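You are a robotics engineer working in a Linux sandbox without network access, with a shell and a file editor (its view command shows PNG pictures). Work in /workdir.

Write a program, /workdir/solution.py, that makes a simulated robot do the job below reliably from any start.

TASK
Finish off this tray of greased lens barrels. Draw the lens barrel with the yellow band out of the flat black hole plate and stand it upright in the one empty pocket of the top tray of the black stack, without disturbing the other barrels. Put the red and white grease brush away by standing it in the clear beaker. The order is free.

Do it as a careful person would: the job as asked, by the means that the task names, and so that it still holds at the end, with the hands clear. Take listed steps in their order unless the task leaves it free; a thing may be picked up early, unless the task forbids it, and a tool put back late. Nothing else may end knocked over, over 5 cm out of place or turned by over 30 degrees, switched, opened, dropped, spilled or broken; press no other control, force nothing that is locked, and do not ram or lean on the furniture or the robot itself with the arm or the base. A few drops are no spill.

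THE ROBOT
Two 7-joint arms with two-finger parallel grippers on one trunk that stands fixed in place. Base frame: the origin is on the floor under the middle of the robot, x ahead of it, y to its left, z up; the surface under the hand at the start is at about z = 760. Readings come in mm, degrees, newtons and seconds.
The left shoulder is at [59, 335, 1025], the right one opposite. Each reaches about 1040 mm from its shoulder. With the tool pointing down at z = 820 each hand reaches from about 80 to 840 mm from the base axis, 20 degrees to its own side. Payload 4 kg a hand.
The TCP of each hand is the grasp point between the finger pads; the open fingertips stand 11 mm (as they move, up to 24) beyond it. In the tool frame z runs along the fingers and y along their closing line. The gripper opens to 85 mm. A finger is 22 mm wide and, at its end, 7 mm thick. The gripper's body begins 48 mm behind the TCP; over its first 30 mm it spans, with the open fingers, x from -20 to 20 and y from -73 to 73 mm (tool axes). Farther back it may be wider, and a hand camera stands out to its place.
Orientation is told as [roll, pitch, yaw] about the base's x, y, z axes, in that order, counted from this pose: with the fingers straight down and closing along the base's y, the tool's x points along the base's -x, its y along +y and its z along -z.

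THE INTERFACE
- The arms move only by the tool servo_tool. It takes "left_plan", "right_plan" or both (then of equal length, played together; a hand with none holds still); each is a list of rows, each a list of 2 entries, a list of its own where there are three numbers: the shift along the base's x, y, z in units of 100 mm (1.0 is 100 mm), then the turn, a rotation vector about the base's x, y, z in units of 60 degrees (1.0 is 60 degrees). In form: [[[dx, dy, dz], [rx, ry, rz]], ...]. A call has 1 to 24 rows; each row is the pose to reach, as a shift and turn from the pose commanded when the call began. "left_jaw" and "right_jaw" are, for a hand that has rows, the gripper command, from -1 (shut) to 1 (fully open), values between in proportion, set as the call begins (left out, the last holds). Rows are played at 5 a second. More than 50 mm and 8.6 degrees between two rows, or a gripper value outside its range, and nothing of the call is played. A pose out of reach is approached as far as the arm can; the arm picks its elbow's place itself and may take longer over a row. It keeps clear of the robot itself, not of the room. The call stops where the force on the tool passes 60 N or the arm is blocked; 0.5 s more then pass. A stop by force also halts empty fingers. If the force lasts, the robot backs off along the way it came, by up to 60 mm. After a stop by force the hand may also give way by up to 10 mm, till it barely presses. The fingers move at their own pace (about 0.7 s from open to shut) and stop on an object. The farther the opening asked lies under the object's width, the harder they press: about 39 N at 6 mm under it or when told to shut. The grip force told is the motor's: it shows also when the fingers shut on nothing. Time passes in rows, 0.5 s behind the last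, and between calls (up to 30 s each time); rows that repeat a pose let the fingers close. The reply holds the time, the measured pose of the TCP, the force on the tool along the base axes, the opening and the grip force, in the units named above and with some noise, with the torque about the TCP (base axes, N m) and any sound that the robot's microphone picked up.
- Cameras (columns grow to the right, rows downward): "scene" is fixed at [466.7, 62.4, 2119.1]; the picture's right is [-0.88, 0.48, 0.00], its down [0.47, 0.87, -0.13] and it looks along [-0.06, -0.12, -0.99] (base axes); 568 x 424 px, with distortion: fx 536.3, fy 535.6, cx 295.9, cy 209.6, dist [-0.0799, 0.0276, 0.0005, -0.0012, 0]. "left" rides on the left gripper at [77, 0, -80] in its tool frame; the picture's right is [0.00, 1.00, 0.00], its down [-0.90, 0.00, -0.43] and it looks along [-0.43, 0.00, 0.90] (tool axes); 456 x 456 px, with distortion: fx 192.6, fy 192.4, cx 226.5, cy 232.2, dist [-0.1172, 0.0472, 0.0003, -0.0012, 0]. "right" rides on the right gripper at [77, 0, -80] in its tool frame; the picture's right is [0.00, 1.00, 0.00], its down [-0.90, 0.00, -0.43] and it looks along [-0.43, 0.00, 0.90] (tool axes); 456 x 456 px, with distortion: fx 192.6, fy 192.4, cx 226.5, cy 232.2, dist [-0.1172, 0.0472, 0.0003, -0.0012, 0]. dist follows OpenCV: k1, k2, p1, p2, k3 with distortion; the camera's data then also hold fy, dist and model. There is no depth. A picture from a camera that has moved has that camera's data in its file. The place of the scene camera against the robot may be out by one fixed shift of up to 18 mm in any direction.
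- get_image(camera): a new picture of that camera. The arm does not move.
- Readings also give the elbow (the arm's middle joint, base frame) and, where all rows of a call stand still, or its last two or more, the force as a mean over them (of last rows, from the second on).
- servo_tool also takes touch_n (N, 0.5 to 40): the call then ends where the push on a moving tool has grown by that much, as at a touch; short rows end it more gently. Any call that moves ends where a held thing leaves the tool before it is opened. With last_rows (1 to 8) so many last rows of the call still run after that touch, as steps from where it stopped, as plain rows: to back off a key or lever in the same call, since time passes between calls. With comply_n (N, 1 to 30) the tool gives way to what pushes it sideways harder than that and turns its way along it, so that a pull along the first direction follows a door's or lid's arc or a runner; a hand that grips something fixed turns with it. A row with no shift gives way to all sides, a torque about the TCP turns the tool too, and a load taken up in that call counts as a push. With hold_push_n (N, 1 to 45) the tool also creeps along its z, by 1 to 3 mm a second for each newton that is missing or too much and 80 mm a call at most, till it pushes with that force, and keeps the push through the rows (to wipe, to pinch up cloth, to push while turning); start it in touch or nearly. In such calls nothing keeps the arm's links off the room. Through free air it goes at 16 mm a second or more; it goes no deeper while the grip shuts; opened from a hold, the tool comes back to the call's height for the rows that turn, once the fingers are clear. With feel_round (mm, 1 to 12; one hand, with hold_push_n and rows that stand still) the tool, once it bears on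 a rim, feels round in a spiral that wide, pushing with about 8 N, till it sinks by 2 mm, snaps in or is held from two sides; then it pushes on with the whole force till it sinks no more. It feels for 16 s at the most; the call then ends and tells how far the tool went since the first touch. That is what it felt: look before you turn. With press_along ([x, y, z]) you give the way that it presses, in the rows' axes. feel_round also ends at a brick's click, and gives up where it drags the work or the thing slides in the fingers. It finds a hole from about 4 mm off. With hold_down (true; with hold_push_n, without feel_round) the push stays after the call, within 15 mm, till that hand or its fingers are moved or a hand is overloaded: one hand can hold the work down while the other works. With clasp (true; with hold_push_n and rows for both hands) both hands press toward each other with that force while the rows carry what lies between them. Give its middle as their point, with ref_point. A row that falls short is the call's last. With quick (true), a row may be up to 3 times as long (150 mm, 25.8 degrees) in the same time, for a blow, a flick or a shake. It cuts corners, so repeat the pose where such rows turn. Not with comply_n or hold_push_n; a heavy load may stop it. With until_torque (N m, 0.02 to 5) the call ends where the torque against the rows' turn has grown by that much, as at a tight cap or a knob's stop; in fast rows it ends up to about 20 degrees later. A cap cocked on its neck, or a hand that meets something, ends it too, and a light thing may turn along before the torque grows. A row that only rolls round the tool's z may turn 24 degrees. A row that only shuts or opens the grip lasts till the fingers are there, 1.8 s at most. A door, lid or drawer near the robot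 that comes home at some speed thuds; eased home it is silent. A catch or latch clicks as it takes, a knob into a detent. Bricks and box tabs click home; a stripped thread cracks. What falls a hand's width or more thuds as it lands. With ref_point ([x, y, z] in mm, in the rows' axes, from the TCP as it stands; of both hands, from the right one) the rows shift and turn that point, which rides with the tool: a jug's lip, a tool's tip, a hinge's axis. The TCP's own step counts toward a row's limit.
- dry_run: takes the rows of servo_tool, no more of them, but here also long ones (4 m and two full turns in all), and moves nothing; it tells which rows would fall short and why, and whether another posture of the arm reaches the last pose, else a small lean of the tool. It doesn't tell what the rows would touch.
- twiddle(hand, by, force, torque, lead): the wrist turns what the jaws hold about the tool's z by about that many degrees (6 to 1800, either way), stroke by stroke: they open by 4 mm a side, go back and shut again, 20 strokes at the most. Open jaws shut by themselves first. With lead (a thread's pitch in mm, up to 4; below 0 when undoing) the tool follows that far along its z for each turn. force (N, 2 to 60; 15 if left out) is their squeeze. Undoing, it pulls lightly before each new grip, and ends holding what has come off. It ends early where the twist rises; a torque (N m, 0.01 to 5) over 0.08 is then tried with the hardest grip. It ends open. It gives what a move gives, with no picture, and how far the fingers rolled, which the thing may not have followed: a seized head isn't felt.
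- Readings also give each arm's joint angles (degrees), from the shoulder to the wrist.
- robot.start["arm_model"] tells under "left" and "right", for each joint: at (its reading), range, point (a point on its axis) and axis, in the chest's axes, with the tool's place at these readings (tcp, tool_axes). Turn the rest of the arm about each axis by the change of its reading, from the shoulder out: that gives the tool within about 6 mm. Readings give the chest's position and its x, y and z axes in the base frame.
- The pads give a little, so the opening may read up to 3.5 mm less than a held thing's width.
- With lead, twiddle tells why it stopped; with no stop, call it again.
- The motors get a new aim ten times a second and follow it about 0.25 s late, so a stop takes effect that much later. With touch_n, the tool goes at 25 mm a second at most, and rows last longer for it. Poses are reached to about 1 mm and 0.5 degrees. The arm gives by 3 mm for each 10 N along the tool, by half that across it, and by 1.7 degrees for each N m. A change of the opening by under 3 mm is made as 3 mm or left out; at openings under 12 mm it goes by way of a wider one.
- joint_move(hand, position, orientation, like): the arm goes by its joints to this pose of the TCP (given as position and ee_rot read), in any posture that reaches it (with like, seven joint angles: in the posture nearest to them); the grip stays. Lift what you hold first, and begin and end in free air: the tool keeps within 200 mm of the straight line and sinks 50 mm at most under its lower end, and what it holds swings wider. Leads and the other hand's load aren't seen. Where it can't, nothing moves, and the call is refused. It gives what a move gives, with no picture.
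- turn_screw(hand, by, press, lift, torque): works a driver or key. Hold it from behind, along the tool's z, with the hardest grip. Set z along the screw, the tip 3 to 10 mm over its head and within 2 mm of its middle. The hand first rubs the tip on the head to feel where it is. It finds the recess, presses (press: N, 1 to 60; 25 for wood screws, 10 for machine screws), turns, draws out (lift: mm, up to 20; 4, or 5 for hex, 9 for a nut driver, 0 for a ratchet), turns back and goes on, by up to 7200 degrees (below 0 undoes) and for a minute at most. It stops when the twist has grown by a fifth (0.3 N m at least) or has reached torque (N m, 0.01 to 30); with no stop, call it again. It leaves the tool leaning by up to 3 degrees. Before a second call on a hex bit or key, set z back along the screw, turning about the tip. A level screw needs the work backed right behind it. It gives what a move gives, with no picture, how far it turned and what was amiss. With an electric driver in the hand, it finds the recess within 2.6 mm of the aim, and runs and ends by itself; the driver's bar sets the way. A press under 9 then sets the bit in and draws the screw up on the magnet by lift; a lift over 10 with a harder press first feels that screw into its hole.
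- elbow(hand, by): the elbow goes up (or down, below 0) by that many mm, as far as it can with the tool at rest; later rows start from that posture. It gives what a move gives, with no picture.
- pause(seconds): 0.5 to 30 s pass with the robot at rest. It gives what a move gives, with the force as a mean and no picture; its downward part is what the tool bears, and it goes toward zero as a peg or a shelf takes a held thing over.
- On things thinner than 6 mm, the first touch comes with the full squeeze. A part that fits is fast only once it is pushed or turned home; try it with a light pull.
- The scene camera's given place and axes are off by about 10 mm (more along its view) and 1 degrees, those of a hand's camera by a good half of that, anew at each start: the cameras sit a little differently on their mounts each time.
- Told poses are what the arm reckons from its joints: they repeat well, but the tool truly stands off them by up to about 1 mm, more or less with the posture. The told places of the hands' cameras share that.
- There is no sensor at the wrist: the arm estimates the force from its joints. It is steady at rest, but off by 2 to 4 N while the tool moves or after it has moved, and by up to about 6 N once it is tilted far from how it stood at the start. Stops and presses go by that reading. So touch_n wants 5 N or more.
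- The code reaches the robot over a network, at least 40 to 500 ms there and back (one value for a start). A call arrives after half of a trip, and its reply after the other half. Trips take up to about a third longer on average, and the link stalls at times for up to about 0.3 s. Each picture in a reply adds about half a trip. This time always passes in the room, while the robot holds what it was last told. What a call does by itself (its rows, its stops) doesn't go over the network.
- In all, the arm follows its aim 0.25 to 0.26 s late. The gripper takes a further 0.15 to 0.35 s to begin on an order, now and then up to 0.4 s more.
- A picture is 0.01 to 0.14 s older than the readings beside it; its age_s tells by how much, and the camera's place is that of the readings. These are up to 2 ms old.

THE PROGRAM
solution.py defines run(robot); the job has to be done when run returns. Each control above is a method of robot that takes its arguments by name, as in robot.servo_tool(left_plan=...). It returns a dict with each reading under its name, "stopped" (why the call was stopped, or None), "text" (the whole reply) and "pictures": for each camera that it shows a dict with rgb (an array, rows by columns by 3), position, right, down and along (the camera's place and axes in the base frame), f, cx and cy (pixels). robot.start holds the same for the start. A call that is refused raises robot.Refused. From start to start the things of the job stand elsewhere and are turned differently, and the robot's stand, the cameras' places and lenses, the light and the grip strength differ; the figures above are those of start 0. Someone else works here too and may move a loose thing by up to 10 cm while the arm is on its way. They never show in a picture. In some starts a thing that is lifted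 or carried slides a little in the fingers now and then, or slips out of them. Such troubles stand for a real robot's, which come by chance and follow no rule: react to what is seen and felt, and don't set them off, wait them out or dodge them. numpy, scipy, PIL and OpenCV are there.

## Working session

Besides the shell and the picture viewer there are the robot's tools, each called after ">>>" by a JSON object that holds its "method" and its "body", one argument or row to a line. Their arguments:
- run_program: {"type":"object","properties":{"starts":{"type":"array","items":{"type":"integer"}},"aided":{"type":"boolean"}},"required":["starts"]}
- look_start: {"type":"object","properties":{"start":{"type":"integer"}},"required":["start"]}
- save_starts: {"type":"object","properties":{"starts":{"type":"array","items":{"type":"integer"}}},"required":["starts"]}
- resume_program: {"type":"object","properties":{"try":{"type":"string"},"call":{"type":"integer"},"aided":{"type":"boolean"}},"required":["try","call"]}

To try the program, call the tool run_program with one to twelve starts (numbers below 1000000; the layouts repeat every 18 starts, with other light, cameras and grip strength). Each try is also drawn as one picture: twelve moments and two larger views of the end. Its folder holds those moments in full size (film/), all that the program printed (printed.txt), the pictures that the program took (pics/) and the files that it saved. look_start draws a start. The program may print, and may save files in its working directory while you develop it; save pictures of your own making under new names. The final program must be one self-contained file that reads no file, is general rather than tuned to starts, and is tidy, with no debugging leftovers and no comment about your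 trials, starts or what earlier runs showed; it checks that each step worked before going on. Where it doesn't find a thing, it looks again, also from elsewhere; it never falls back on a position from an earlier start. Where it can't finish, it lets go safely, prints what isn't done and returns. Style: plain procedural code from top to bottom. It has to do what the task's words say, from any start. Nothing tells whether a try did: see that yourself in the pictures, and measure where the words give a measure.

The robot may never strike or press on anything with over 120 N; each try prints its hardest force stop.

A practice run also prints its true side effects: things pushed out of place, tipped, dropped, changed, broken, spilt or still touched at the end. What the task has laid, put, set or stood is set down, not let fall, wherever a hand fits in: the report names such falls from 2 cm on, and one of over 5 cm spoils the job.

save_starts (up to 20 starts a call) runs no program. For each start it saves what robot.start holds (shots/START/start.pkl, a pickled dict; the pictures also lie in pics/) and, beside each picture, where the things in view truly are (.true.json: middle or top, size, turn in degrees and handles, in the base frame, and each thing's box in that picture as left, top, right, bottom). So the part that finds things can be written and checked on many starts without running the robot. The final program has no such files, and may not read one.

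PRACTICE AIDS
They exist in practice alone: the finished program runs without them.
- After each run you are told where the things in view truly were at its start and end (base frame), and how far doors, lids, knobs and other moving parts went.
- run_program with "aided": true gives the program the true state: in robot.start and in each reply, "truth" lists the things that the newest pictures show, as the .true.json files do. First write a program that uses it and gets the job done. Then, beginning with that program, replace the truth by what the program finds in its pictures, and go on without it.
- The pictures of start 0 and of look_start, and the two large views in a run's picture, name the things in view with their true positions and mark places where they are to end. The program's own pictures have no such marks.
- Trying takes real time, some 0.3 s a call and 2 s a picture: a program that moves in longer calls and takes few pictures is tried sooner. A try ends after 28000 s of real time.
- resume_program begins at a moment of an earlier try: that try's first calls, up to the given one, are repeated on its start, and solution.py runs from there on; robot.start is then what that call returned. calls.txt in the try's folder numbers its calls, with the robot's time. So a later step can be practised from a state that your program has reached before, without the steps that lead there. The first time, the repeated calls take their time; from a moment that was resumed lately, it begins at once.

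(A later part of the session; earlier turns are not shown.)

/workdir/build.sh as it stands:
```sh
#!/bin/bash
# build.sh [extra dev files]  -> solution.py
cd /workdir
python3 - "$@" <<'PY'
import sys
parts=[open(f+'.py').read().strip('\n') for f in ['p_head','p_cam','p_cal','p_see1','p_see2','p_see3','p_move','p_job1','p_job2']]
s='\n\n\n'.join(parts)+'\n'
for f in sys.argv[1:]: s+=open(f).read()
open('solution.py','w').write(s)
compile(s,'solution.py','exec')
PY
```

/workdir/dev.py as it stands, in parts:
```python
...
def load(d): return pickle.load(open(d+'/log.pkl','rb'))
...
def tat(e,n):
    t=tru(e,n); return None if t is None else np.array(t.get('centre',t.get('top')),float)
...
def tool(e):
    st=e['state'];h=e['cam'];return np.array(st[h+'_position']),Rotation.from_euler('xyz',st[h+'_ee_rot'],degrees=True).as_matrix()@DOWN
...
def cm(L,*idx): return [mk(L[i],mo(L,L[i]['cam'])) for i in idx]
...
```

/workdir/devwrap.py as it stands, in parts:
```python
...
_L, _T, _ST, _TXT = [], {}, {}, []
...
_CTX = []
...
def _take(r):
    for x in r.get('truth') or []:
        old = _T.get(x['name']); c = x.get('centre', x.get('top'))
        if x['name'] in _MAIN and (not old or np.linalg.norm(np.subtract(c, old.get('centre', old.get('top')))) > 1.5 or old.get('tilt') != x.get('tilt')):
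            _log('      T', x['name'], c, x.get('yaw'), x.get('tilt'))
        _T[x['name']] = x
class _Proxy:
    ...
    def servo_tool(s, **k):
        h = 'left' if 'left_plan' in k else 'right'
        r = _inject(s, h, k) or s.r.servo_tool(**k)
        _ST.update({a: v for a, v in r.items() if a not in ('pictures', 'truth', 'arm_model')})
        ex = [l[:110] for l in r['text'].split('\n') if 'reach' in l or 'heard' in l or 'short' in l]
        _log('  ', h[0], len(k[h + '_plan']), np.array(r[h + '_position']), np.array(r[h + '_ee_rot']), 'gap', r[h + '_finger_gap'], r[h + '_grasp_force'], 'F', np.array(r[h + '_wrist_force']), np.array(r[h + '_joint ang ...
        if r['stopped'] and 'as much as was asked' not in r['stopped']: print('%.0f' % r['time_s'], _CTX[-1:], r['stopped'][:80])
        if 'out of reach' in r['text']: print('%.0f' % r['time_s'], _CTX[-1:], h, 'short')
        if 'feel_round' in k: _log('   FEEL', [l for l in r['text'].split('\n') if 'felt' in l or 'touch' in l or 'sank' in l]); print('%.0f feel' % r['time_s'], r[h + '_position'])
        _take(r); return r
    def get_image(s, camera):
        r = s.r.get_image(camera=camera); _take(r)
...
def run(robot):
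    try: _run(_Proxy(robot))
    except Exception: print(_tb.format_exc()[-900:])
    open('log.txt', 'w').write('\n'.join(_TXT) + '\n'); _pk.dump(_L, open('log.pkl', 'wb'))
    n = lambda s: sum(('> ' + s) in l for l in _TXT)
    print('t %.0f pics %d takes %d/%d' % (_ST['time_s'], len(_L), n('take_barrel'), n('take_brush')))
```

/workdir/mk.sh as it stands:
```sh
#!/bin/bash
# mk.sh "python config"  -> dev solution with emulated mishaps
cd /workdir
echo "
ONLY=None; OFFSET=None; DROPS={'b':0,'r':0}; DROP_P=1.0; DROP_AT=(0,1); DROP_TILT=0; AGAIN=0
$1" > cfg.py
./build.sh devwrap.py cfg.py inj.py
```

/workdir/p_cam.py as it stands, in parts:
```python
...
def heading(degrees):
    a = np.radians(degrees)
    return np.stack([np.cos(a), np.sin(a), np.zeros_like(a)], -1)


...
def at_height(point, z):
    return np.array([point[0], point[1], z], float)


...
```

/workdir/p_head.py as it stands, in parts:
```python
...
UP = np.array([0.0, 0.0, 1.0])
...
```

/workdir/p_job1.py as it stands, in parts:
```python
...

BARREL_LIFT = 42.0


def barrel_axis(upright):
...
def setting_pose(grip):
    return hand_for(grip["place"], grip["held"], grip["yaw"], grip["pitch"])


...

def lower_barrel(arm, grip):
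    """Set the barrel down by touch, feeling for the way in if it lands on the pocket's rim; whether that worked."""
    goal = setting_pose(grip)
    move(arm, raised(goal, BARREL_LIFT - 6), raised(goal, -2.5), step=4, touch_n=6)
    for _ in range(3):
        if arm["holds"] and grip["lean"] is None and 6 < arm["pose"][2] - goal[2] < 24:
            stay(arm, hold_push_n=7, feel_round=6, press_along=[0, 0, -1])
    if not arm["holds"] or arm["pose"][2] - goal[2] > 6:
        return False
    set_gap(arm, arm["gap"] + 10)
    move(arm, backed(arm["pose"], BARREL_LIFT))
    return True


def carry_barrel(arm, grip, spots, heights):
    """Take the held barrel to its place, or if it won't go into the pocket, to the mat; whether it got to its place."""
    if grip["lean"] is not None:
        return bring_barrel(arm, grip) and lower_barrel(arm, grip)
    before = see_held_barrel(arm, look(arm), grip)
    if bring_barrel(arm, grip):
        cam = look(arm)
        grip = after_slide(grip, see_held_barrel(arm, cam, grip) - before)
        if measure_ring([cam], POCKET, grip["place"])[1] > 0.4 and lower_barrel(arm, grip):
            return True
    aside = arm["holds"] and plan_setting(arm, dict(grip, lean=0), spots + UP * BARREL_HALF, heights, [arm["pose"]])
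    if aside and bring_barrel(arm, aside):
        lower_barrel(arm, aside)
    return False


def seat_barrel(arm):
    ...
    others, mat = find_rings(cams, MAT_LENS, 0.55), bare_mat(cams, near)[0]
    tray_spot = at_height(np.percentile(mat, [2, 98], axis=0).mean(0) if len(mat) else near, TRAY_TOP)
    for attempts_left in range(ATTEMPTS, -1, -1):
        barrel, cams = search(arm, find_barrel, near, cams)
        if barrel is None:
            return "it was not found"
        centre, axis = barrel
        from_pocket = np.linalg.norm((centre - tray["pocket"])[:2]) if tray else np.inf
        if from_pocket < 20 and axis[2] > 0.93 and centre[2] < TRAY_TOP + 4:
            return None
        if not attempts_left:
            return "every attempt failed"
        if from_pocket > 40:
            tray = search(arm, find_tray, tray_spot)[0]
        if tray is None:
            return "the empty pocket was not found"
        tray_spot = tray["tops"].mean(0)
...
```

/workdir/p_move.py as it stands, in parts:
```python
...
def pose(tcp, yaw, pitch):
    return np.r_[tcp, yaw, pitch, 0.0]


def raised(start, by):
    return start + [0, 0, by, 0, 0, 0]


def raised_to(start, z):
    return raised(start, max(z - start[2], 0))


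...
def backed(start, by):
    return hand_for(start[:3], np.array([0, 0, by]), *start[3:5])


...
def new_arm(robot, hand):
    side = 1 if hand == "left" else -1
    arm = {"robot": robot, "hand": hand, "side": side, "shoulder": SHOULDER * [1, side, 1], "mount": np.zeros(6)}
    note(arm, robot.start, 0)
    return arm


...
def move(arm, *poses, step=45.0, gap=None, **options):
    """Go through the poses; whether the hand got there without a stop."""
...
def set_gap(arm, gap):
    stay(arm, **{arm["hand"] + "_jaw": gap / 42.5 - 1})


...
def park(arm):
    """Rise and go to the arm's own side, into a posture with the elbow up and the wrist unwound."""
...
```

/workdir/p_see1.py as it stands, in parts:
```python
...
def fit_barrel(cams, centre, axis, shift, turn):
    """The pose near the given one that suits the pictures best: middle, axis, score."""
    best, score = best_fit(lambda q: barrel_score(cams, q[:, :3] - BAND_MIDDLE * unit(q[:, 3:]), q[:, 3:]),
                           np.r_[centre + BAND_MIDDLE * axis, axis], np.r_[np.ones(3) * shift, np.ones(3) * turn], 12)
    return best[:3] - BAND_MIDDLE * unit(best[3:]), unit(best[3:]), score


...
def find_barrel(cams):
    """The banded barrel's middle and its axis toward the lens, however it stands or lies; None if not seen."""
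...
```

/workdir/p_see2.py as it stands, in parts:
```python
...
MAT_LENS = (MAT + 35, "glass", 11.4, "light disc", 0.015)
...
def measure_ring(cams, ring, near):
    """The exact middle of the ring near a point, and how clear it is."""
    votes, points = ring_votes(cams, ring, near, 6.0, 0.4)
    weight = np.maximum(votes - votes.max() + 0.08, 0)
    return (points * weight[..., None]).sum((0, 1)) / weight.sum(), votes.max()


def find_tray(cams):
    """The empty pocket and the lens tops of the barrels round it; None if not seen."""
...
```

```bash
cd /workdir; cat > x_track.py <<'E'

def run(robot):
    np.set_printoptions(precision=1, suppress=True)
    arm = new_arm(robot, "left"); park(new_arm(robot, "right")); park(arm)
    rng = np.random.default_rng(1); E = {k: [] for k in ("hover", "one", "mid", "two", "poke")}
    for i in range(10):
        g = pose([rng.uniform(440, 590), rng.uniform(70, 220), 930], 45, 0)
        for mode in ("one", "two"):
            move(arm, g + [-5, -120, 42, 0, 0, 0]); move(arm, raised(g, 42)); E["hover"].append((arm["pose"] - g)[:2])
            if mode == "one":
                move(arm, raised(g, 36), raised(g, 12), step=4, touch_n=6)
            else:
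                move(arm, raised(g, 36), raised(g, 24), step=6, touch_n=6); E["mid"].append((arm["pose"] - g)[:2])
                move(arm, raised(g, 21), raised(g, 12), step=4, touch_n=6)
            E[mode].append((arm["pose"] - g)[:2])
        a = g + np.r_[2.2 * heading(90.0 * i), 0, 0, 0]
        move(arm, raised(arm["pose"], 9), raised(a, 21), raised(a, 12), step=4, touch_n=6); E["poke"].append((arm["pose"] - a)[:2])
    for k, v in E.items(): print(k, np.linalg.norm(v, axis=1)[:10], "rms %.2f" % np.sqrt((np.array(v) ** 2).sum(1).mean()))
E
./build.sh x_track.py
```

```text
(no output)
```

>>> {"method": "run_program", "body": {
  "starts": [17],
  "aided": true
}}

```text
start 17: the program ran to its end; ended at 155 s after 82 calls; force stops 0; side effects: none; picture: runs/018_start17/film.png
truly, at the start (base frame, mm): sample lens barrel middle [484.0, 94.0, 790.0], turned -90.0 degrees; front right pocket top [488.0, 217.0, 854.0], turned -77.0 degrees; grease brush middle [434.0, -161.0, 764.0], turned 65.0 degrees; beaker top [750.0, -120.0, 764.0], turned -90.0 degrees; lens barrel middle [478.0, 261.0, 872.0], turned -90.0 degrees; lens barrel middle [468.0, 305.0, 872.0], turned -90.0 degrees; lens barrel middle [533.0, 228.0, 872.0], turned -90.0 degrees; lens barrel middle [523.0, 272.0, 872.0], turned -90.0 degrees; lens barrel middle [458.0, 349.0, 872.0], turned -90.0 degrees; lens barrel middle [513.0, 315.0, 872.0], turned -90.0 degrees; lens barrel middle [503.0, 359.0, 872.0], turned -90.0 degrees; lens barrel middle [578.0, 238.0, 872.0], turned -90.0 degrees; lens barrel middle [568.0, 282.0, 872.0], turned -90.0 degrees; lens barrel middle [558.0, 326.0, 872.0], turned -90.0 degrees; top blister tray middle [562.0,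 303.0, 862.0], turned -77.0 degrees; lens barrel middle [548.0, 370.0, 872.0], turned -90.0 degrees
truly, at the end (base frame, mm): sample lens barrel middle [484.0, 94.0, 790.0], turned -90.0 degrees; front right pocket top [488.0, 217.0, 854.0], turned -77.0 degrees; grease brush middle [434.0, -161.0, 764.0], turned 65.0 degrees; beaker top [750.0, -120.0, 764.0], turned -90.0 degrees; lens barrel middle [533.0, 228.0, 872.0], turned -90.0 degrees; lens barrel middle [434.0, 128.0, 790.0], turned -150.0 degrees; lens barrel middle [478.0, 261.0, 872.0], turned -90.0 degrees; lens barrel middle [578.0, 238.0, 872.0], turned -90.0 degrees; lens barrel middle [523.0, 272.0, 872.0], turned -90.0 degrees; lens barrel middle [564.0, 53.0, 790.0], turned -6.0 degrees; lower hole plate middle [567.0, 86.0, 774.0], turned -95.0 degrees; lens barrel middle [595.0, 84.0, 790.0], turned -99.0 degrees; lens barrel middle [598.0, 117.0, 790.0], turned 67.0 degrees; lens barrel middle [592.0, 51.0, 790.0], turned -127.0 degrees; lens barrel middle [468.0, 305.0, 872.0], turned -90.0 degrees; lens barrel middle [568.0, 282.0, 872.0], turned -90.0 degrees
hover [0.6 0.6 0.5 0.7 0.7 0.4 0.1 0.9 0.3 1.1] rms 0.69
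one [0.4 0.8 0.  0.6 0.2 0.2 0.3 0.9 0.5 0.3] rms 0.50
mid [0.2 0.4 0.8 1.1 0.6 0.1 0.4 0.4 0.2 0.4] rms 0.54
two [0.2 0.3 0.3 0.3 0.2 0.9 0.2 0.2 0.3 0.5] rms 0.40
poke [0.6 0.  0.7 0.4 0.4 0.5 0.2 0.3 0.2 0.2] rms 0.41
```

```bash
cd /workdir; cat > t_x.py <<'E'
from dev import *
np.set_printoptions(precision=2)
R=[];Q=[];H=[]
for d in sorted(glob.glob('runs/01[2-7]*')):
    L=load(d)
    if L[1]['cam']!='left' : continue
    c8=cm(L,*range(8)); p=tat(L[3],'sample lens barrel'); f=find_barrel(c8)
    i=[i for i,e in enumerate(L) if e['tag']=='take_barrel'][0]
    if f is None or p is None: print(d,'none'); continue
    cam=cm(L,i)[0]; t,A=tool(L[i]); s=fit_barrel([cam],f[0],UP,np.array([2,2,0]),0)[0]
    s2=fit_barrel([cam],at_height(f[0],790),UP,np.array([2,2,0]),0)[0]
    r=measure_ring([cam],MAT_LENS,f[0])[0]; r8=measure_ring(c8,MAT_LENS,f[0])[0]
    tr=find_tray(cm(L,*range(i-4,i))); P=tat(L[i-1],'front right pocket')
    if P is None: P=p+[4,123,0]
    R.append(np.r_[((f[0]-p)@A),((s-p)@A)[:2],((s2-p)@A)[:2],((r-p)@A)[:2],((r8-p)@A)[:2],((tr['pocket']-P)@A)[:2]])
R=np.array(R); print(len(R)); print('find xyz, close, close790, ring, ring8, pocket'); print(R.mean(0)); print(R.std(0))
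for k in (0,3,5,7,9): print(k,(R[:,k]-R[:,11]).mean().round(2),(R[:,k]-R[:,11]).std().round(2))
E
python3 t_x.py
```

```text
27
find xyz, close, close790, ring, ring8, pocket
[-0.09  0.6  -0.39 -0.14  0.47 -0.33  0.44  0.63  0.27 -0.07  0.93 -0.06 -0.58]
[0.49 0.55 0.52 0.52 0.5  0.57 0.51 0.5  0.48 0.65 0.75 0.61 0.73]
0 -0.03 0.46
3 -0.09 0.51
5 -0.27 0.61
7 0.69 0.58
9 -0.01 0.7
```

```bash
cd /workdir; python3 - <<'E'
s=open('p_job1.py').read()
a=s.index('def lower_barrel'); b=s.index('def carry_barrel')
s=s[:a]+'''def lower_barrel(arm, grip):
    """Set the barrel down by touch; if it lands on the pocket's rim, lift it and try beside that. Whether it is down."""
    for shift in POCKET_SHIFTS[:None if grip["lean"] is None else 1]:
        goal = setting_pose(dict(grip, place=grip["place"] + shift))
        move(arm, raised_to(arm["pose"], goal[2] + 21), raised(goal, 21), raised(goal, -2.5), step=4, touch_n=6)
        if not arm["holds"]:
            return False
        if arm["pose"][2] - goal[2] < 6:
            set_gap(arm, arm["gap"] + 10)
            move(arm, backed(arm["pose"], BARREL_LIFT))
            return True
    return False


'''+s[b:]
s=s.replace('''BARREL_LIFT = 42.0
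''','''BARREL_LIFT = 42.0
POCKET_SHIFTS = np.vstack([np.zeros(3), 2.2 * heading([45, 225, 135, 315]), 3.6 * heading([0, 180, 90, 270])])
''')
open('p_job1.py','w').write(s)
s=open('devwrap.py').read()
s=s.replace("        _take(r); return r\n    def get_image","        if _CTX[-1:] == ['lower_barrel'] and 'touch_n' in k: _ST['pokes'] = _ST.get('pokes', 0) + 1\n        _take(r); return r\n    def get_image")
s=s.replace("takes %d/%d' % (_ST['time_s'], len(_L), n('take_barrel'), n('take_brush')))","takes %d/%d pokes %d' % (_ST['time_s'], len(_L), n('take_barrel'), n('take_brush'), _ST.get('pokes', 0)))")
s=s.replace("        if 'out of reach' in r['text']: print","        if 'out of reach' in r['text'] and _CTX[-1:] != ['seat_barrel']: print")
open('devwrap.py','w').write(s)
E
./mk.sh "ONLY='barrel'; OFFSET=(2.2,4)"
```

```text
(no output)
```

>>> {"method": "run_program", "body": {
  "starts": [6,7,8,11],
  "aided": true
}}

```text
start 6: the program ran to its end; ended at 67 s after 47 calls; force stops 0; side effects: none; picture: runs/019_start6/film.png
truly, at the start (base frame, mm): sample lens barrel middle [484.0, 44.0, 790.0], turned -90.0 degrees; front right pocket top [488.0, 167.0, 854.0], turned -77.0 degrees; grease brush middle [434.0, -211.0, 764.0], turned 65.0 degrees; beaker top [795.0, -164.0, 764.0], turned 173.0 degrees; lens barrel middle [478.0, 211.0, 872.0], turned -90.0 degrees; lens barrel middle [533.0, 178.0, 872.0], turned -90.0 degrees; lens barrel middle [523.0, 222.0, 872.0], turned -90.0 degrees; lens barrel middle [468.0, 255.0, 872.0], turned -90.0 degrees; lens barrel middle [578.0, 188.0, 872.0], turned -90.0 degrees; lens barrel middle [513.0, 265.0, 872.0], turned -90.0 degrees; lens barrel middle [568.0, 232.0, 872.0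], turned -90.0 degrees; lens barrel middle [458.0, 299.0, 872.0], turned -90.0 degrees; top blister tray middle [562.0, 253.0, 862.0], turned -77.0 degrees; lens barrel middle [558.0, 276.0, 872.0], turned -90.0 degrees; lens barrel middle [503.0, 309.0, 872.0], turned -90.0 degrees; greased lens barrel middle [622.0, 198.0, 872.0], turned -137.0 degrees
truly, at the end (base frame, mm): sample lens barrel middle [490.0, 168.0, 872.0], turned -75.0 degrees; front right pocket top [488.0, 167.0, 854.0], turned -77.0 degrees; grease brush middle [434.0, -211.0, 764.0], turned 65.0 degrees; beaker top [795.0, -164.0, 764.0], turned 173.0 degrees; lens barrel middle [458.0, 299.0, 872.0], turned -90.0 degrees; lens barrel middle [503.0, 309.0, 872.0], turned -90.0 degrees; lens barrel middle [548.0, 320.0, 872.0], turned -90.0 degrees; lens barrel middle [468.0, 255.0, 872.0], turned -90.0 degrees; lens barrel middle [513.0, 265.0, 872.0], turned -90.0 degrees; greased lens barrel middle [592.0, 330.0, 872.0], turned -136.0 degrees; lens barrel middle [558.0, 276.0, 872.0], turned -90.0 degrees; greased lens barrel middle [602.0, 286.0, 872.0], turned -128.0 degrees; lens barrel middle [478.0, 211.0, 872.0], turned -90.0 degrees; lens barrel middle [523.0, 222.0, 872.0], turned -90.0 degrees; greased lens barrel middle [637.0, 340.0, 872.0], turned 155.0 degrees; top blister tray middle [562.0, 253.0, 862.0], turned -77.0 degrees
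offset [1.5 2.6]
35 true [484.  44. 790.] 0 err [-1.  0.  0.] tilt 14 ([45.0, 0.0], None, 0, [490.0, 169.0, 872.0], 60, 40.0, 940)
t 66 pics 19 takes 1/0 pokes 1

start 7: the program ran to its end; ended at 76 s after 51 calls; force stops 0; side effects: none; picture: runs/019_start7/film.png
truly, at the start (base frame, mm): sample lens barrel middle [534.0, 94.0, 790.0], turned -90.0 degrees; front right pocket top [538.0, 217.0, 854.0], turned -77.0 degrees; grease brush middle [484.0, -161.0, 764.0], turned 65.0 degrees; beaker top [873.0, -122.0, 764.0], turned -147.0 degrees; lens barrel middle [528.0, 261.0, 872.0], turned -90.0 degrees; lens barrel middle [518.0, 305.0, 872.0], turned -90.0 degrees; lens barrel middle [583.0, 228.0, 872.0], turned -90.0 degrees; lens barrel middle [573.0, 272.0, 872.0], turned -90.0 degrees; lens barrel middle [508.0, 349.0, 872.0], turned -90.0 degrees; lens barrel middle [563.0, 315.0, 872.0], turned -90.0 degrees; lens barrel middle [484.0, 128.0, 790.0], turned -150.0 degrees; lens barrel middle [628.0, 238.0, 872.0], turned -90.0 degrees; lens barrel middle [618.0, 282.0, 872.0], turned -90.0 degrees; lens barrel middle [553.0, 359.0, 872.0], turned -90.0 degrees; top blister tray middle [612.0, 303.0, 862.0], turned -77.0 degrees; lens barrel middle [608.0, 326.0, 872.0], turned -90.0 degrees
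truly, at the end (base frame, mm): sample lens barrel middle [538.0, 217.0, 872.0], turned -75.0 degrees; front right pocket top [538.0, 217.0, 854.0], turned -77.0 degrees; grease brush middle [484.0, -161.0, 764.0], turned 65.0 degrees; beaker top [873.0, -122.0, 764.0], turned -147.0 degrees; lens barrel middle [508.0, 349.0, 872.0], turned -90.0 degrees; lens barrel middle [553.0, 359.0, 872.0], turned -90.0 degrees; lens barrel middle [518.0, 305.0, 872.0], turned -90.0 degrees; lens barrel middle [563.0, 315.0, 872.0], turned -90.0 degrees; lens barrel middle [598.0, 369.0, 872.0], turned -90.0 degrees; lens barrel middle [528.0, 261.0, 872.0], turned -90.0 degrees; lens barrel middle [608.0, 326.0, 872.0], turned -90.0 degrees; lens barrel middle [573.0, 272.0, 872.0], turned -90.0 degrees; clear tray cover middle [519.0, -559.0, 858.0], turned -100.0 degrees; greased lens barrel middle [642.0, 379.0, 872.0], turned -136.0 degrees; clear tray cover middle [519.0, -559.0, 850.0], turned -100.0 degrees; top blister tray middle [612.0, 303.0, 862.0], turned -77.0 degrees
offset [-1.3  2.8]
34 true [534.  94. 790.] 0 err [-1.  2. -0.] tilt 3 ([45.0, 0.0], None, 0, [537.0, 220.0, 872.0], 60, 40.0, 940)
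t 76 pics 19 takes 1/0 pokes 5

start 8: the program ran to its end; ended at 73 s after 49 calls; force stops 0; side effects: none; picture: runs/019_start8/film.png
truly, at the start (base frame, mm): sample lens barrel middle [484.0, 44.0, 790.0], turned -90.0 degrees; front right pocket top [488.0, 167.0, 854.0], turned -77.0 degrees; grease brush middle [434.0, -211.0, 764.0], turned 65.0 degrees; beaker top [750.0, -170.0, 764.0], turned -90.0 degrees; lens barrel middle [478.0, 211.0, 872.0], turned -90.0 degrees; lens barrel middle [468.0, 255.0, 872.0], turned -90.0 degrees; lens barrel middle [523.0, 222.0, 872.0], turned -90.0 degrees; lens barrel middle [533.0, 178.0, 872.0], turned -90.0 degrees; lens barrel middle [513.0, 265.0, 872.0], turned -90.0 degrees; lens barrel middle [458.0, 299.0, 872.0], turned -90.0 degrees; lens barrel middle [503.0, 309.0, 872.0], turned -90.0 degrees; lens barrel middle [568.0, 232.0, 872.0], turned -90.0 degrees; lens barrel middle [578.0, 188.0, 872.0], turned -90.0 degrees; lens barrel middle [558.0, 276.0, 872.0], turned -90.0 degrees; top blister tray middle [562.0, 253.0, 862.0], turned -77.0 degrees; lens barrel middle [548.0, 320.0, 872.0], turned -90.0 degrees
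truly, at the end (base frame, mm): sample lens barrel middle [489.0, 167.0, 872.0], turned -75.0 degrees; front right pocket top [488.0, 167.0, 854.0], turned -77.0 degrees; grease brush middle [434.0, -211.0, 764.0], turned 65.0 degrees; beaker top [750.0, -170.0, 764.0], turned -90.0 degrees; lens barrel middle [458.0, 299.0, 872.0], turned -90.0 degrees; lens barrel middle [503.0, 309.0, 872.0], turned -90.0 degrees; lens barrel middle [548.0, 319.0, 872.0], turned -90.0 degrees; lens barrel middle [468.0, 255.0, 872.0], turned -90.0 degrees; lens barrel middle [513.0, 265.0, 872.0], turned -90.0 degrees; greased lens barrel middle [592.0, 329.0, 872.0], turned -136.0 degrees; lens barrel middle [558.0, 276.0, 872.0], turned -90.0 degrees; greased lens barrel middle [602.0, 286.0, 872.0], turned -128.0 degrees; lens barrel middle [478.0, 211.0, 872.0], turned -90.0 degrees; lens barrel middle [523.0, 222.0, 872.0], turned -90.0 degrees; greased lens barrel middle [637.0, 340.0, 872.0], turned 155.0 degrees; top blister tray middle [563.0, 253.0, 862.0], turned -77.0 degrees
offset [1.1 2.7]
35 true [484.  44. 790.] 0 err [-0. -0. -1.] tilt 9 ([45.0, 0.0], None, 0, [490.0, 169.0, 872.0], 60, 40.0, 940)
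t 73 pics 19 takes 1/0 pokes 3

start 11: the program ran to its end; ended at 84 s after 49 calls; force stops 0; side effects: none; picture: runs/019_start11/film.png
truly, at the start (base frame, mm): sample lens barrel middle [534.0, 94.0, 790.0], turned -90.0 degrees; front right pocket top [538.0, 217.0, 854.0], turned -77.0 degrees; grease brush middle [484.0, -161.0, 764.0], turned 65.0 degrees; beaker top [800.0, -120.0, 764.0], turned -90.0 degrees; lens barrel middle [528.0, 261.0, 872.0], turned -90.0 degrees; lens barrel middle [518.0, 305.0, 872.0], turned -90.0 degrees; lens barrel middle [583.0, 228.0, 872.0], turned -90.0 degrees; lens barrel middle [573.0, 272.0, 872.0], turned -90.0 degrees; lens barrel middle [508.0, 349.0, 872.0], turned -90.0 degrees; lens barrel middle [563.0, 315.0, 872.0], turned -90.0 degrees; lens barrel middle [553.0, 359.0, 872.0], turned -90.0 degrees; lens barrel middle [628.0, 238.0, 872.0], turned -90.0 degrees; lens barrel middle [618.0, 282.0, 872.0], turned -90.0 degrees; lens barrel middle [484.0, 128.0, 790.0], turned -150.0 degrees; lens barrel middle [608.0, 326.0, 872.0], turned -90.0 degrees; top blister tray middle [612.0, 303.0, 862.0], turned -77.0 degrees
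truly, at the end (base frame, mm): sample lens barrel middle [538.0, 217.0, 872.0], turned -75.0 degrees; front right pocket top [538.0, 217.0, 854.0], turned -77.0 degrees; grease brush middle [484.0, -161.0, 764.0], turned 65.0 degrees; beaker top [800.0, -120.0, 764.0], turned -90.0 degrees; lens barrel middle [508.0, 349.0, 872.0], turned -90.0 degrees; lens barrel middle [553.0, 359.0, 872.0], turned -90.0 degrees; lens barrel middle [518.0, 305.0, 872.0], turned -90.0 degrees; lens barrel middle [563.0, 315.0, 872.0], turned -90.0 degrees; lens barrel middle [598.0, 369.0, 872.0], turned -90.0 degrees; lens barrel middle [528.0, 261.0, 872.0], turned -90.0 degrees; lens barrel middle [608.0, 326.0, 872.0], turned -90.0 degrees; lens barrel middle [573.0, 272.0, 872.0], turned -90.0 degrees; clear tray cover middle [519.0, -559.0, 858.0], turned -100.0 degrees; greased lens barrel middle [642.0, 379.0, 872.0], turned -136.0 degrees; clear tray cover middle [519.0, -559.0, 850.0], turned -100.0 degrees; top blister tray middle [613.0, 303.0, 862.0], turned -77.0 degrees
offset [1.9 2.8]
41 true [534.  94. 790.] 0 err [ 0. -0.  1.] tilt 9 ([45.0, 0.0], None, 0, [541.0, 219.0, 872.0], 60, 40.0, 940)
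t 84 pics 19 takes 1/0 pokes 3
```

```bash
cd /workdir; sed -i 's/from_pocket < 20 and axis\[2\] > 0.93/from_pocket < 20 and axis[2] > 0.85/' p_job1.py; ./mk.sh "DROPS={'b':0,'r':1}; DROP_AT=(0.1,1)"
```

```text
(no output)
```

>>> {"method": "run_program", "body": {
  "starts": [2,13,14,15,16,7],
  "aided": true
}}

```text
start 2: the program ran to its end; ended at 260 s after 136 calls; force stops 0; side effects: none; picture: runs/020_start2/film.png
truly, at the start (base frame, mm): sample lens barrel middle [484.0, -56.0, 790.0], turned -90.0 degrees; front right pocket top [488.0, 67.0, 854.0], turned -77.0 degrees; grease brush middle [434.0, -311.0, 764.0], turned 65.0 degrees; beaker top [750.0, -270.0, 764.0], turned -90.0 degrees; lens barrel middle [478.0, 111.0, 872.0], turned -90.0 degrees; lens barrel middle [533.0, 78.0, 872.0], turned -90.0 degrees; lens barrel middle [523.0, 122.0, 872.0], turned -90.0 degrees; lens barrel middle [468.0, 155.0, 872.0], turned -90.0 degrees; lens barrel middle [578.0, 88.0, 872.0], turned -90.0 degrees; lens barrel middle [513.0, 165.0, 872.0], turned -90.0 degrees; lens barrel middle [568.0, 132.0, 872.0], turned -90.0 degrees; lens barrel middle [458.0, 199.0, 872.0], turned -90.0 degrees; lens barrel middle [558.0, 176.0, 872.0], turned -90.0 degrees; top blister tray middle [562.0, 153.0, 862.0], turned -77.0 degrees; lens barrel middle [503.0, 209.0, 872.0], turned -90.0 degrees; greased lens barrel middle [622.0, 98.0, 872.0], turned -137.0 degrees
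truly, at the end (base frame, mm): sample lens barrel middle [487.0, 65.0, 872.0], turned -90.0 degrees; front right pocket top [488.0, 67.0, 854.0], turned -77.0 degrees; grease brush middle [774.0, -259.0, 855.0], turned 15.0 degrees; beaker top [750.0, -270.0, 764.0], turned -90.0 degrees; lens barrel middle [503.0, 209.0, 872.0], turned -90.0 degrees; lens barrel middle [458.0, 199.0, 872.0], turned -90.0 degrees; lens barrel middle [548.0, 219.0, 872.0], turned -90.0 degrees; black mesh dust cover middle [462.0, -471.0, 793.0], its own corners [[397.0, -428.0, 762.0], [358.0, -526.0, 763.0], [556.0, -570.0, 766.0], [555.0, -378.0, 762.0]], 65% lying open; greased lens barrel middle [592.0, 229.0, 872.0], turned -136.0 degrees; lens barrel middle [513.0, 165.0, 872.0], turned -90.0 degrees; lens barrel middle [468.0, 155.0, 872.0], turned -90.0 degrees; greased lens barrel middle [637.0, 240.0, 872.0], turned 155.0 degrees; lens barrel middle [558.0, 176.0, 872.0], turned -90.0 degrees; greased lens barrel middle [602.0, 186.0, 872.0], turned -128.0 degrees; top blister tray middle [562.0, 153.0, 862.0], turned -77.0 degrees; grease dish middle [522.0, -281.0, 773.0], turned -88.0 degrees
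truly, parts that move: bench scale tare button slides from 0 (shut) to 2 (open) mm: -0 at the start, -0 to -0 on the way, -0 at the end
42 true [484. -56. 790.] 0 err [-1. -0.  0.] tilt 6 ([45.0, 0.0], None, 0, [488.0, 66.0, 872.0], 45, 40.0, 940)
139 brush [ 441. -297.  764.] 65 0 [1, 122, 1, 0] [ 0. -0. 22.]
145 drop at [ 690. -271.  996.] -> [ 642. -267.  769.] 39.0 144
145 ['carry_brush'] emulated: the held thing left the tool
166 ['stand_brush'] right short
210 brush [ 655. -257.  769.] 40 -1 [1, 122, 1, 0] [-1. -0. 16.]
t 260 pics 49 takes 1/2 pokes 1

start 13: the program ran to its end; ended at 369 s after 221 calls; force stops 0; side effects: none; picture: runs/020_start13/film.png
truly, at the start (base frame, mm): sample lens barrel middle [534.0, -6.0, 790.0], turned -90.0 degrees; front right pocket top [538.0, 117.0, 854.0], turned -77.0 degrees; grease brush middle [484.0, -261.0, 764.0], turned 65.0 degrees; beaker top [800.0, -220.0, 764.0], turned -90.0 degrees; lens barrel middle [528.0, 161.0, 872.0], turned -90.0 degrees; lens barrel middle [583.0, 128.0, 872.0], turned -90.0 degrees; lens barrel middle [518.0, 205.0, 872.0], turned -90.0 degrees; lens barrel middle [573.0, 172.0, 872.0], turned -90.0 degrees; lens barrel middle [563.0, 215.0, 872.0], turned -90.0 degrees; lens barrel middle [508.0, 249.0, 872.0], turned -90.0 degrees; lens barrel middle [628.0, 138.0, 872.0], turned -90.0 degrees; lens barrel middle [618.0, 182.0, 872.0], turned -90.0 degrees; lens barrel middle [553.0, 259.0, 872.0], turned -90.0 degrees; lens barrel middle [608.0, 226.0, 872.0], turned -90.0 degrees; top blister tray middle [612.0, 203.0, 862.0], turned -77.0 degrees; lens barrel middle [484.0, 28.0, 790.0], turned -150.0 degrees
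truly, at the end (base frame, mm): sample lens barrel middle [540.0, 117.0, 872.0], turned -56.0 degrees; front right pocket top [539.0, 117.0, 854.0], turned -77.0 degrees; grease brush middle [824.0, -207.0, 855.0], turned 18.0 degrees; beaker top [800.0, -220.0, 764.0], turned -90.0 degrees; lens barrel middle [508.0, 249.0, 872.0], turned -90.0 degrees; lens barrel middle [553.0, 259.0, 872.0], turned -90.0 degrees; lens barrel middle [598.0, 270.0, 872.0], turned -90.0 degrees; lens barrel middle [519.0, 205.0, 872.0], turned -90.0 degrees; lens barrel middle [564.0, 216.0, 872.0], turned -90.0 degrees; black mesh dust cover middle [511.0, -422.0, 793.0], its own corners [[446.0, -379.0, 762.0], [409.0, -484.0, 762.0], [606.0, -520.0, 765.0], [605.0, -329.0, 762.0]], 66% lying open; lens barrel middle [609.0, 226.0, 872.0], turned -90.0 degrees; lens barrel middle [529.0, 161.0, 872.0], turned -90.0 degrees; lens barrel middle [574.0, 172.0, 872.0], turned -90.0 degrees; top blister tray middle [613.0, 204.0, 862.0], turned -77.0 degrees; loupe case lid middle [465.0, -517.0, 771.0], turned to -0.0 degrees (shut 0.0, open 100.0); black loupe case middle [466.0, -517.0, 765.0], turned -104.0 degrees
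truly, parts that move: loupe case lid turns from 0 (shut) to 100 (open) degrees: -0 at the start, -0 to -0 on the way, -0 at the end
37 true [534.  -6. 790.] 0 err [0. 0. 0.] tilt 2 ([45.0, 0.0], None, 0, [539.0, 116.0, 872.0], 45, 40.0, 940)
98 true [454.  -1. 790.] 0 err [1. 1. 0.] tilt 3 ([45.0, 0.0], None, 0, [540.0, 117.0, 872.0], 45, 40.0, 940)
125 true [426. -65. 790.] 0 err [0. 1. 1.] tilt 5 ([45.0, 0.0], None, 0, [539.0, 117.0, 872.0], 45, 40.0, 940)
136 ['carry_barrel'] stopped in row 7 (left hand): the held thing left the tool; the commanded pose i
156 true [466.   0. 790.] 0 err [ 1.  1. -0.] tilt 13 ([45.0, 0.0], None, 0, [539.0, 117.0, 872.0], 45, 40.0, 940)
252 brush [ 491. -247.  765.] 65 -0 [1, 122, 1, 0] [ 0. -0. 20.]
257 drop at [ 616. -234.  994.] -> [ 571. -248.  789.] 52.0 1
257 ['carry_brush'] emulated: the held thing left the tool
321 brush [ 581. -235.  789.] 52 -1 [1, 122, 1, 0] [-1.  0. 14.]
t 368 pics 79 takes 4/2 pokes 13

start 14: the program ran to its end; ended at 893 s after 420 calls; force stops 0; side effects: brush was dropped, not set down; picture: runs/020_start14/film.png
truly, at the start (base frame, mm): sample lens barrel middle [434.0, 94.0, 790.0], turned -90.0 degrees; front right pocket top [438.0, 217.0, 854.0], turned -77.0 degrees; grease brush middle [384.0, -161.0, 764.0], turned 65.0 degrees; beaker top [751.0, -130.0, 764.0], turned -52.0 degrees; lens barrel middle [428.0, 261.0, 872.0], turned -90.0 degrees; lens barrel middle [483.0, 228.0, 872.0], turned -90.0 degrees; lens barrel middle [473.0, 272.0, 872.0], turned -90.0 degrees; lens barrel middle [418.0, 305.0, 872.0], turned -90.0 degrees; lens barrel middle [463.0, 315.0, 872.0], turned -90.0 degrees; lens barrel middle [528.0, 238.0, 872.0], turned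 -90.0 degrees; lens barrel middle [408.0, 349.0, 872.0], turned -90.0 degrees; lens barrel middle [518.0, 282.0, 872.0], turned -90.0 degrees; lens barrel middle [453.0, 359.0, 872.0], turned -90.0 degrees; lens barrel middle [508.0, 326.0, 872.0], turned -90.0 degrees; top blister tray middle [512.0, 303.0, 862.0], turned -77.0 degrees; greased lens barrel middle [572.0, 248.0, 872.0], turned -137.0 degrees
truly, at the end (base frame, mm): sample lens barrel middle [440.0, 218.0, 872.0], turned -90.0 degrees; front right pocket top [438.0, 217.0, 854.0], turned -77.0 degrees; grease brush middle [689.0, -121.0, 764.0], turned 44.0 degrees; beaker top [751.0, -130.0, 764.0], turned -52.0 degrees; lens barrel middle [453.0, 359.0, 872.0], turned -90.0 degrees; lens barrel middle [498.0, 370.0, 872.0], turned -90.0 degrees; lens barrel middle [408.0, 349.0, 872.0], turned -90.0 degrees; lens barrel middle [463.0, 315.0, 872.0], turned -90.0 degrees; lens barrel middle [508.0, 326.0, 872.0], turned -90.0 degrees; greased lens barrel middle [542.0, 380.0, 872.0], turned -136.0 degrees; lens barrel middle [418.0, 305.0, 872.0], turned -90.0 degrees; greased lens barrel middle [552.0, 336.0, 872.0], turned -128.0 degrees; lens barrel middle [473.0, 272.0, 872.0], turned -90.0 degrees; top blister tray middle [513.0, 303.0, 862.0], turned -77.0 degrees; lens barrel middle [518.0, 282.0, 872.0], turned -90.0 degrees; greased lens barrel middle [587.0, 390.0, 872.0], turned 155.0 degrees
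35 true [434.  94. 790.] 0 err [-0.  1.  1.] tilt 7 ([45.0, 0.0], None, 0, [438.0, 215.0, 872.0], 45, 40.0, 940)
124 brush [ 392. -147.  764.] 65 0 [1, 122, 1, 0] [-0. -1. 22.]
129 drop at [ 665. -126.  996.] -> [ 682. -115.  764.] 43.0 136
129 ['carry_brush'] emulated: the held thing left the tool
182 brush [ 696. -103.  766.] 43 -1 [-1, 145, 1, 0] [-57.   0.  17.]
185 ['carry_brush'] right short
219 ['stand_brush'] right short
264 brush [ 696. -103.  764.] 44 -1 [-1, 145, 1, 0] [-57.   0.  20.]
269 ['carry_brush'] right short
302 ['stand_brush'] right short
347 brush [ 696. -105.  764.] 44 -0 [-1, 145, 1, 0] [-56.   0.  21.]
350 ['carry_brush'] right short
383 ['stand_brush'] right short
428 brush [ 698. -106.  764.] 44 -1 [-1, 145, 1, 0] [-57.   1.  20.]
431 ['carry_brush'] right short
465 ['stand_brush'] right short
510 brush [ 699. -107.  764.] 44 -1 [-1, 145, 1, 0] [-56.  -1.  20.]
513 ['carry_brush'] right short
548 ['stand_brush'] right short
593 brush [ 699. -106.  764.] 44 -0 [-1, 145, 1, 0] [-57.   1.  21.]
596 ['carry_brush'] right short
630 ['stand_brush'] right short
676 brush [ 700. -107.  764.] 44 -1 [-1, 145, 1, 0] [-57.  -0.  21.]
678 ['carry_brush'] right short
710 ['stand_brush'] right short
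755 brush [ 700. -108.  765.] 44 -0 [-1, 145, 1, 0] [-57.   1.  20.]
758 ['carry_brush'] right short
792 ['stand_brush'] right short
837 brush [ 702. -108.  764.] 44 -1 [-1, 145, 1, 0] [-56.   1.  21.]
840 ['carry_brush'] right short
872 ['stand_brush'] right short
Not done: the brush is not in the beaker; every attempt failed.
t 892 pics 130 takes 1/10 pokes 3

start 15: the program ran to its end; ended at 770 s after 412 calls; force stops 0; side effects: brush was dropped, not set down; picture: runs/020_start15/film.png
truly, at the start (base frame, mm): sample lens barrel middle [484.0, 44.0, 790.0], turned -90.0 degrees; front right pocket top [488.0, 167.0, 854.0], turned -77.0 degrees; grease brush middle [434.0, -211.0, 764.0], turned 65.0 degrees; beaker top [750.0, -170.0, 764.0], turned -90.0 degrees; lens barrel middle [478.0, 211.0, 872.0], turned -90.0 degrees; lens barrel middle [468.0, 255.0, 872.0], turned -90.0 degrees; lens barrel middle [523.0, 222.0, 872.0], turned -90.0 degrees; lens barrel middle [533.0, 178.0, 872.0], turned -90.0 degrees; lens barrel middle [458.0, 299.0, 872.0], turned -90.0 degrees; lens barrel middle [513.0, 266.0, 872.0], turned -90.0 degrees; lens barrel middle [503.0, 309.0, 872.0], turned -90.0 degrees; lens barrel middle [568.0, 232.0, 872.0], turned -90.0 degrees; lens barrel middle [578.0, 188.0, 872.0], turned -90.0 degrees; lens barrel middle [558.0, 276.0, 872.0], turned -90.0 degrees; top blister tray middle [562.0, 254.0, 862.0], turned -77.0 degrees; lens barrel middle [548.0, 320.0, 872.0], turned -90.0 degrees
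truly, at the end (base frame, mm): sample lens barrel middle [490.0, 168.0, 872.0], turned -90.0 degrees; front right pocket top [488.0, 167.0, 854.0], turned -77.0 degrees; grease brush middle [709.0, -149.0, 764.0], turned 34.0 degrees; beaker top [750.0, -170.0, 764.0], turned -90.0 degrees; lens barrel middle [458.0, 299.0, 872.0], turned -90.0 degrees; lens barrel middle [503.0, 309.0, 872.0], turned -90.0 degrees; lens barrel middle [548.0, 320.0, 872.0], turned -90.0 degrees; lens barrel middle [468.0, 255.0, 872.0], turned -90.0 degrees; lens barrel middle [513.0, 265.0, 872.0], turned -90.0 degrees; greased lens barrel middle [592.0, 330.0, 872.0], turned -136.0 degrees; lens barrel middle [558.0, 276.0, 872.0], turned -90.0 degrees; greased lens barrel middle [602.0, 286.0, 872.0], turned -128.0 degrees; lens barrel middle [478.0, 211.0, 872.0], turned -90.0 degrees; lens barrel middle [523.0, 222.0, 872.0], turned -90.0 degrees; greased lens barrel middle [637.0, 340.0, 872.0], turned 155.0 degrees; top blister tray middle [562.0, 254.0, 862.0], turned -77.0 degrees
36 true [484.  44. 790.] 0 err [-1.  2.  1.] tilt 6 ([45.0, 0.0], None, 0, [488.0, 168.0, 872.0], 45, 40.0, 940)
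124 brush [ 440. -196.  765.] 65 0 [1, 122, 1, 0] [-0. -0. 20.]
129 drop at [ 714. -163.  994.] -> [ 713. -148.  765.] 34.0 162
129 ['carry_brush'] emulated: the held thing left the tool
178 brush [ 727. -138.  764.] 34 -1 [-1, 175, 1, 0] [-87.   0.  19.]
181 ['carry_brush'] right short
182 ['carry_brush'] right short
217 ['stand_brush'] right short
258 brush [ 725. -139.  764.] 34 -1 [-1, 175, 1, 0] [-86.  -0.  19.]
261 ['carry_brush'] right short
284 ['stand_brush'] right short
324 brush [ 724. -138.  764.] 34 -2 [-1, 175, 1, 0] [-87.  -0.  19.]
327 ['carry_brush'] right short
350 ['stand_brush'] right short
391 brush [ 724. -139.  764.] 34 -1 [-1, 175, 1, 0] [-87.   0.  20.]
394 ['carry_brush'] right short
417 ['stand_brush'] right short
457 brush [ 724. -139.  764.] 34 -2 [-1, 175, 1, 0] [-87.   1.  19.]
460 ['carry_brush'] right short
483 ['stand_brush'] right short
524 brush [ 724. -140.  764.] 34 -2 [-1, 175, 1, 0] [-87.  -1.  18.]
527 ['carry_brush'] right short
550 ['stand_brush'] right short
590 brush [ 723. -139.  764.] 34 -2 [-1, 175, 1, 0] [-86.  -1.  18.]
593 ['carry_brush'] right short
616 ['stand_brush'] right short
657 brush [ 723. -139.  764.] 34 -2 [-1, 175, 1, 0] [-87.  -1.  18.]
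660 ['carry_brush'] right short
683 ['stand_brush'] right short
723 brush [ 723. -139.  764.] 34 -2 [-1, 175, 1, 0] [-87.   0.  18.]
726 ['carry_brush'] right short
750 ['stand_brush'] right short
Not done: the brush is not in the beaker; every attempt failed.
t 770 pics 130 takes 1/10 pokes 1

start 16: the program ran to its end; ended at 236 s after 133 calls; force stops 0; side effects: none; picture: runs/020_start16/film.png
truly, at the start (base frame, mm): sample lens barrel middle [484.0, 44.0, 790.0], turned -90.0 degrees; front right pocket top [488.0, 167.0, 854.0], turned -77.0 degrees; grease brush middle [434.0, -211.0, 764.0], turned 65.0 degrees; beaker top [763.0, -129.0, 764.0], turned -65.0 degrees; lens barrel middle [478.0, 211.0, 872.0], turned -90.0 degrees; lens barrel middle [533.0, 178.0, 872.0], turned -90.0 degrees; lens barrel middle [523.0, 222.0, 872.0], turned -90.0 degrees; lens barrel middle [468.0, 255.0, 872.0], turned -90.0 degrees; lens barrel middle [578.0, 188.0, 872.0], turned -90.0 degrees; lens barrel middle [513.0, 265.0, 872.0], turned -90.0 degrees; lens barrel middle [568.0, 232.0, 872.0], turned -90.0 degrees; lens barrel middle [458.0, 299.0, 872.0], turned -90.0 degrees; top blister tray middle [562.0, 253.0, 862.0], turned -77.0 degrees; lens barrel middle [558.0, 276.0, 872.0], turned -90.0 degrees; lens barrel middle [503.0, 309.0, 872.0], turned -90.0 degrees; greased lens barrel middle [622.0, 198.0, 872.0], turned -137.0 degrees
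truly, at the end (base frame, mm): sample lens barrel middle [489.0, 165.0, 872.0], turned -90.0 degrees; front right pocket top [488.0, 167.0, 854.0], turned -77.0 degrees; grease brush middle [787.0, -117.0, 854.0], turned 24.0 degrees; beaker top [763.0, -129.0, 764.0], turned -65.0 degrees; lens barrel middle [458.0, 299.0, 872.0], turned -90.0 degrees; lens barrel middle [503.0, 309.0, 872.0], turned -90.0 degrees; lens barrel middle [548.0, 320.0, 872.0], turned -90.0 degrees; lens barrel middle [468.0, 255.0, 872.0], turned -90.0 degrees; lens barrel middle [513.0, 265.0, 872.0], turned -90.0 degrees; greased lens barrel middle [592.0, 330.0, 872.0], turned -136.0 degrees; lens barrel middle [558.0, 276.0, 872.0], turned -90.0 degrees; greased lens barrel middle [602.0, 286.0, 872.0], turned -128.0 degrees; lens barrel middle [478.0, 211.0, 872.0], turned -90.0 degrees; lens barrel middle [523.0, 222.0, 872.0], turned -90.0 degrees; greased lens barrel middle [637.0, 340.0, 872.0], turned 155.0 degrees; top blister tray middle [562.0, 253.0, 862.0], turned -77.0 degrees
truly, parts that move: loupe case lid turns from 0 (shut) to 100 (open) degrees: -0 at the start, -0 to -0 on the way, -0 at the end
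36 true [484.  44. 790.] 0 err [0. 0. 0.] tilt 3 ([45.0, 0.0], None, 0, [489.0, 167.0, 872.0], 45, 40.0, 940)
129 brush [ 441. -198.  765.] 65 0 [1, 122, 1, 0] [-1. -0. 20.]
133 drop at [ 513. -182.  995.] -> [ 437. -208.  764.] 64.0 0
133 ['carry_brush'] emulated: the held thing left the tool
192 brush [ 444. -195.  765.] 64 -0 [1, 122, 1, 0] [-0.  0. 20.]
t 236 pics 49 takes 1/2 pokes 1

start 7: the program ran to its end; ended at 339 s after 215 calls; force stops 0; side effects: brush was dropped, not set down; picture: runs/020_start7/film.png
truly, at the start (base frame, mm): sample lens barrel middle [534.0, 94.0, 790.0], turned -90.0 degrees; front right pocket top [538.0, 217.0, 854.0], turned -77.0 degrees; grease brush middle [484.0, -161.0, 764.0], turned 65.0 degrees; beaker top [873.0, -122.0, 764.0], turned -147.0 degrees; lens barrel middle [528.0, 261.0, 872.0], turned -90.0 degrees; lens barrel middle [518.0, 305.0, 872.0], turned -90.0 degrees; lens barrel middle [583.0, 228.0, 872.0], turned -90.0 degrees; lens barrel middle [573.0, 272.0, 872.0], turned -90.0 degrees; lens barrel middle [508.0, 349.0, 872.0], turned -90.0 degrees; lens barrel middle [563.0, 315.0, 872.0], turned -90.0 degrees; lens barrel middle [484.0, 128.0, 790.0], turned -150.0 degrees; lens barrel middle [628.0, 238.0, 872.0], turned -90.0 degrees; lens barrel middle [618.0, 282.0, 872.0], turned -90.0 degrees; lens barrel middle [553.0, 359.0, 872.0], turned -90.0 degrees; top blister tray middle [612.0, 303.0, 862.0], turned -77.0 degrees; lens barrel middle [608.0, 326.0, 872.0], turned -90.0 degrees
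truly, at the end (base frame, mm): sample lens barrel middle [538.0, 215.0, 872.0], turned -65.0 degrees; front right pocket top [538.0, 217.0, 854.0], turned -77.0 degrees; grease brush middle [867.0, -53.0, 764.0], turned 33.0 degrees; beaker top [873.0, -122.0, 764.0], turned -147.0 degrees; lens barrel middle [508.0, 349.0, 872.0], turned -90.0 degrees; lens barrel middle [553.0, 359.0, 872.0], turned -90.0 degrees; lens barrel middle [518.0, 305.0, 872.0], turned -90.0 degrees; lens barrel middle [563.0, 315.0, 872.0], turned -90.0 degrees; lens barrel middle [598.0, 370.0, 872.0], turned -90.0 degrees; lens barrel middle [528.0, 261.0, 872.0], turned -90.0 degrees; lens barrel middle [608.0, 326.0, 872.0], turned -90.0 degrees; lens barrel middle [573.0, 272.0, 872.0], turned -90.0 degrees; clear tray cover middle [519.0, -559.0, 858.0], turned -100.0 degrees; greased lens barrel middle [642.0, 380.0, 872.0], turned -136.0 degrees; clear tray cover middle [519.0, -559.0, 850.0], turned -100.0 degrees; top blister tray middle [612.0, 303.0, 862.0], turned -77.0 degrees
truly, parts that move: bench scale tare button slides from 0 (shut) to 2 (open) mm: -0 at the start, -0 to -0 on the way, -0 at the end
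34 true [534.  94. 790.] 0 err [-1.  2.  0.] tilt 2 ([45.0, 0.0], None, 0, [538.0, 217.0, 872.0], 60, 40.0, 940)
121 brush [ 492. -146.  764.] 65 0 [1, 122, 1, 0] [-1. -0. 21.]
127 drop at [ 822. -114.  996.] -> [865. -57. 764.] 33.0 180
127 ['carry_brush'] emulated: the held thing left the tool
181 brush [881. -47. 763.] 33 -1 [-1, 175, -1, 40] [65.  1. 82.]
184 ['carry_brush'] right short
240 brush [880. -45. 765.] 33 -1 [-1, 175, -1, 40] [66.  0. 79.]
243 ['carry_brush'] right short
300 brush [882. -44. 765.] 33 -2 [-1, 175, -1, 40] [66.  1. 78.]
303 ['carry_brush'] right short
Not done: the brush is not in the beaker; it lies where the hand can't take it.
t 338 pics 67 takes 1/4 pokes 1
```

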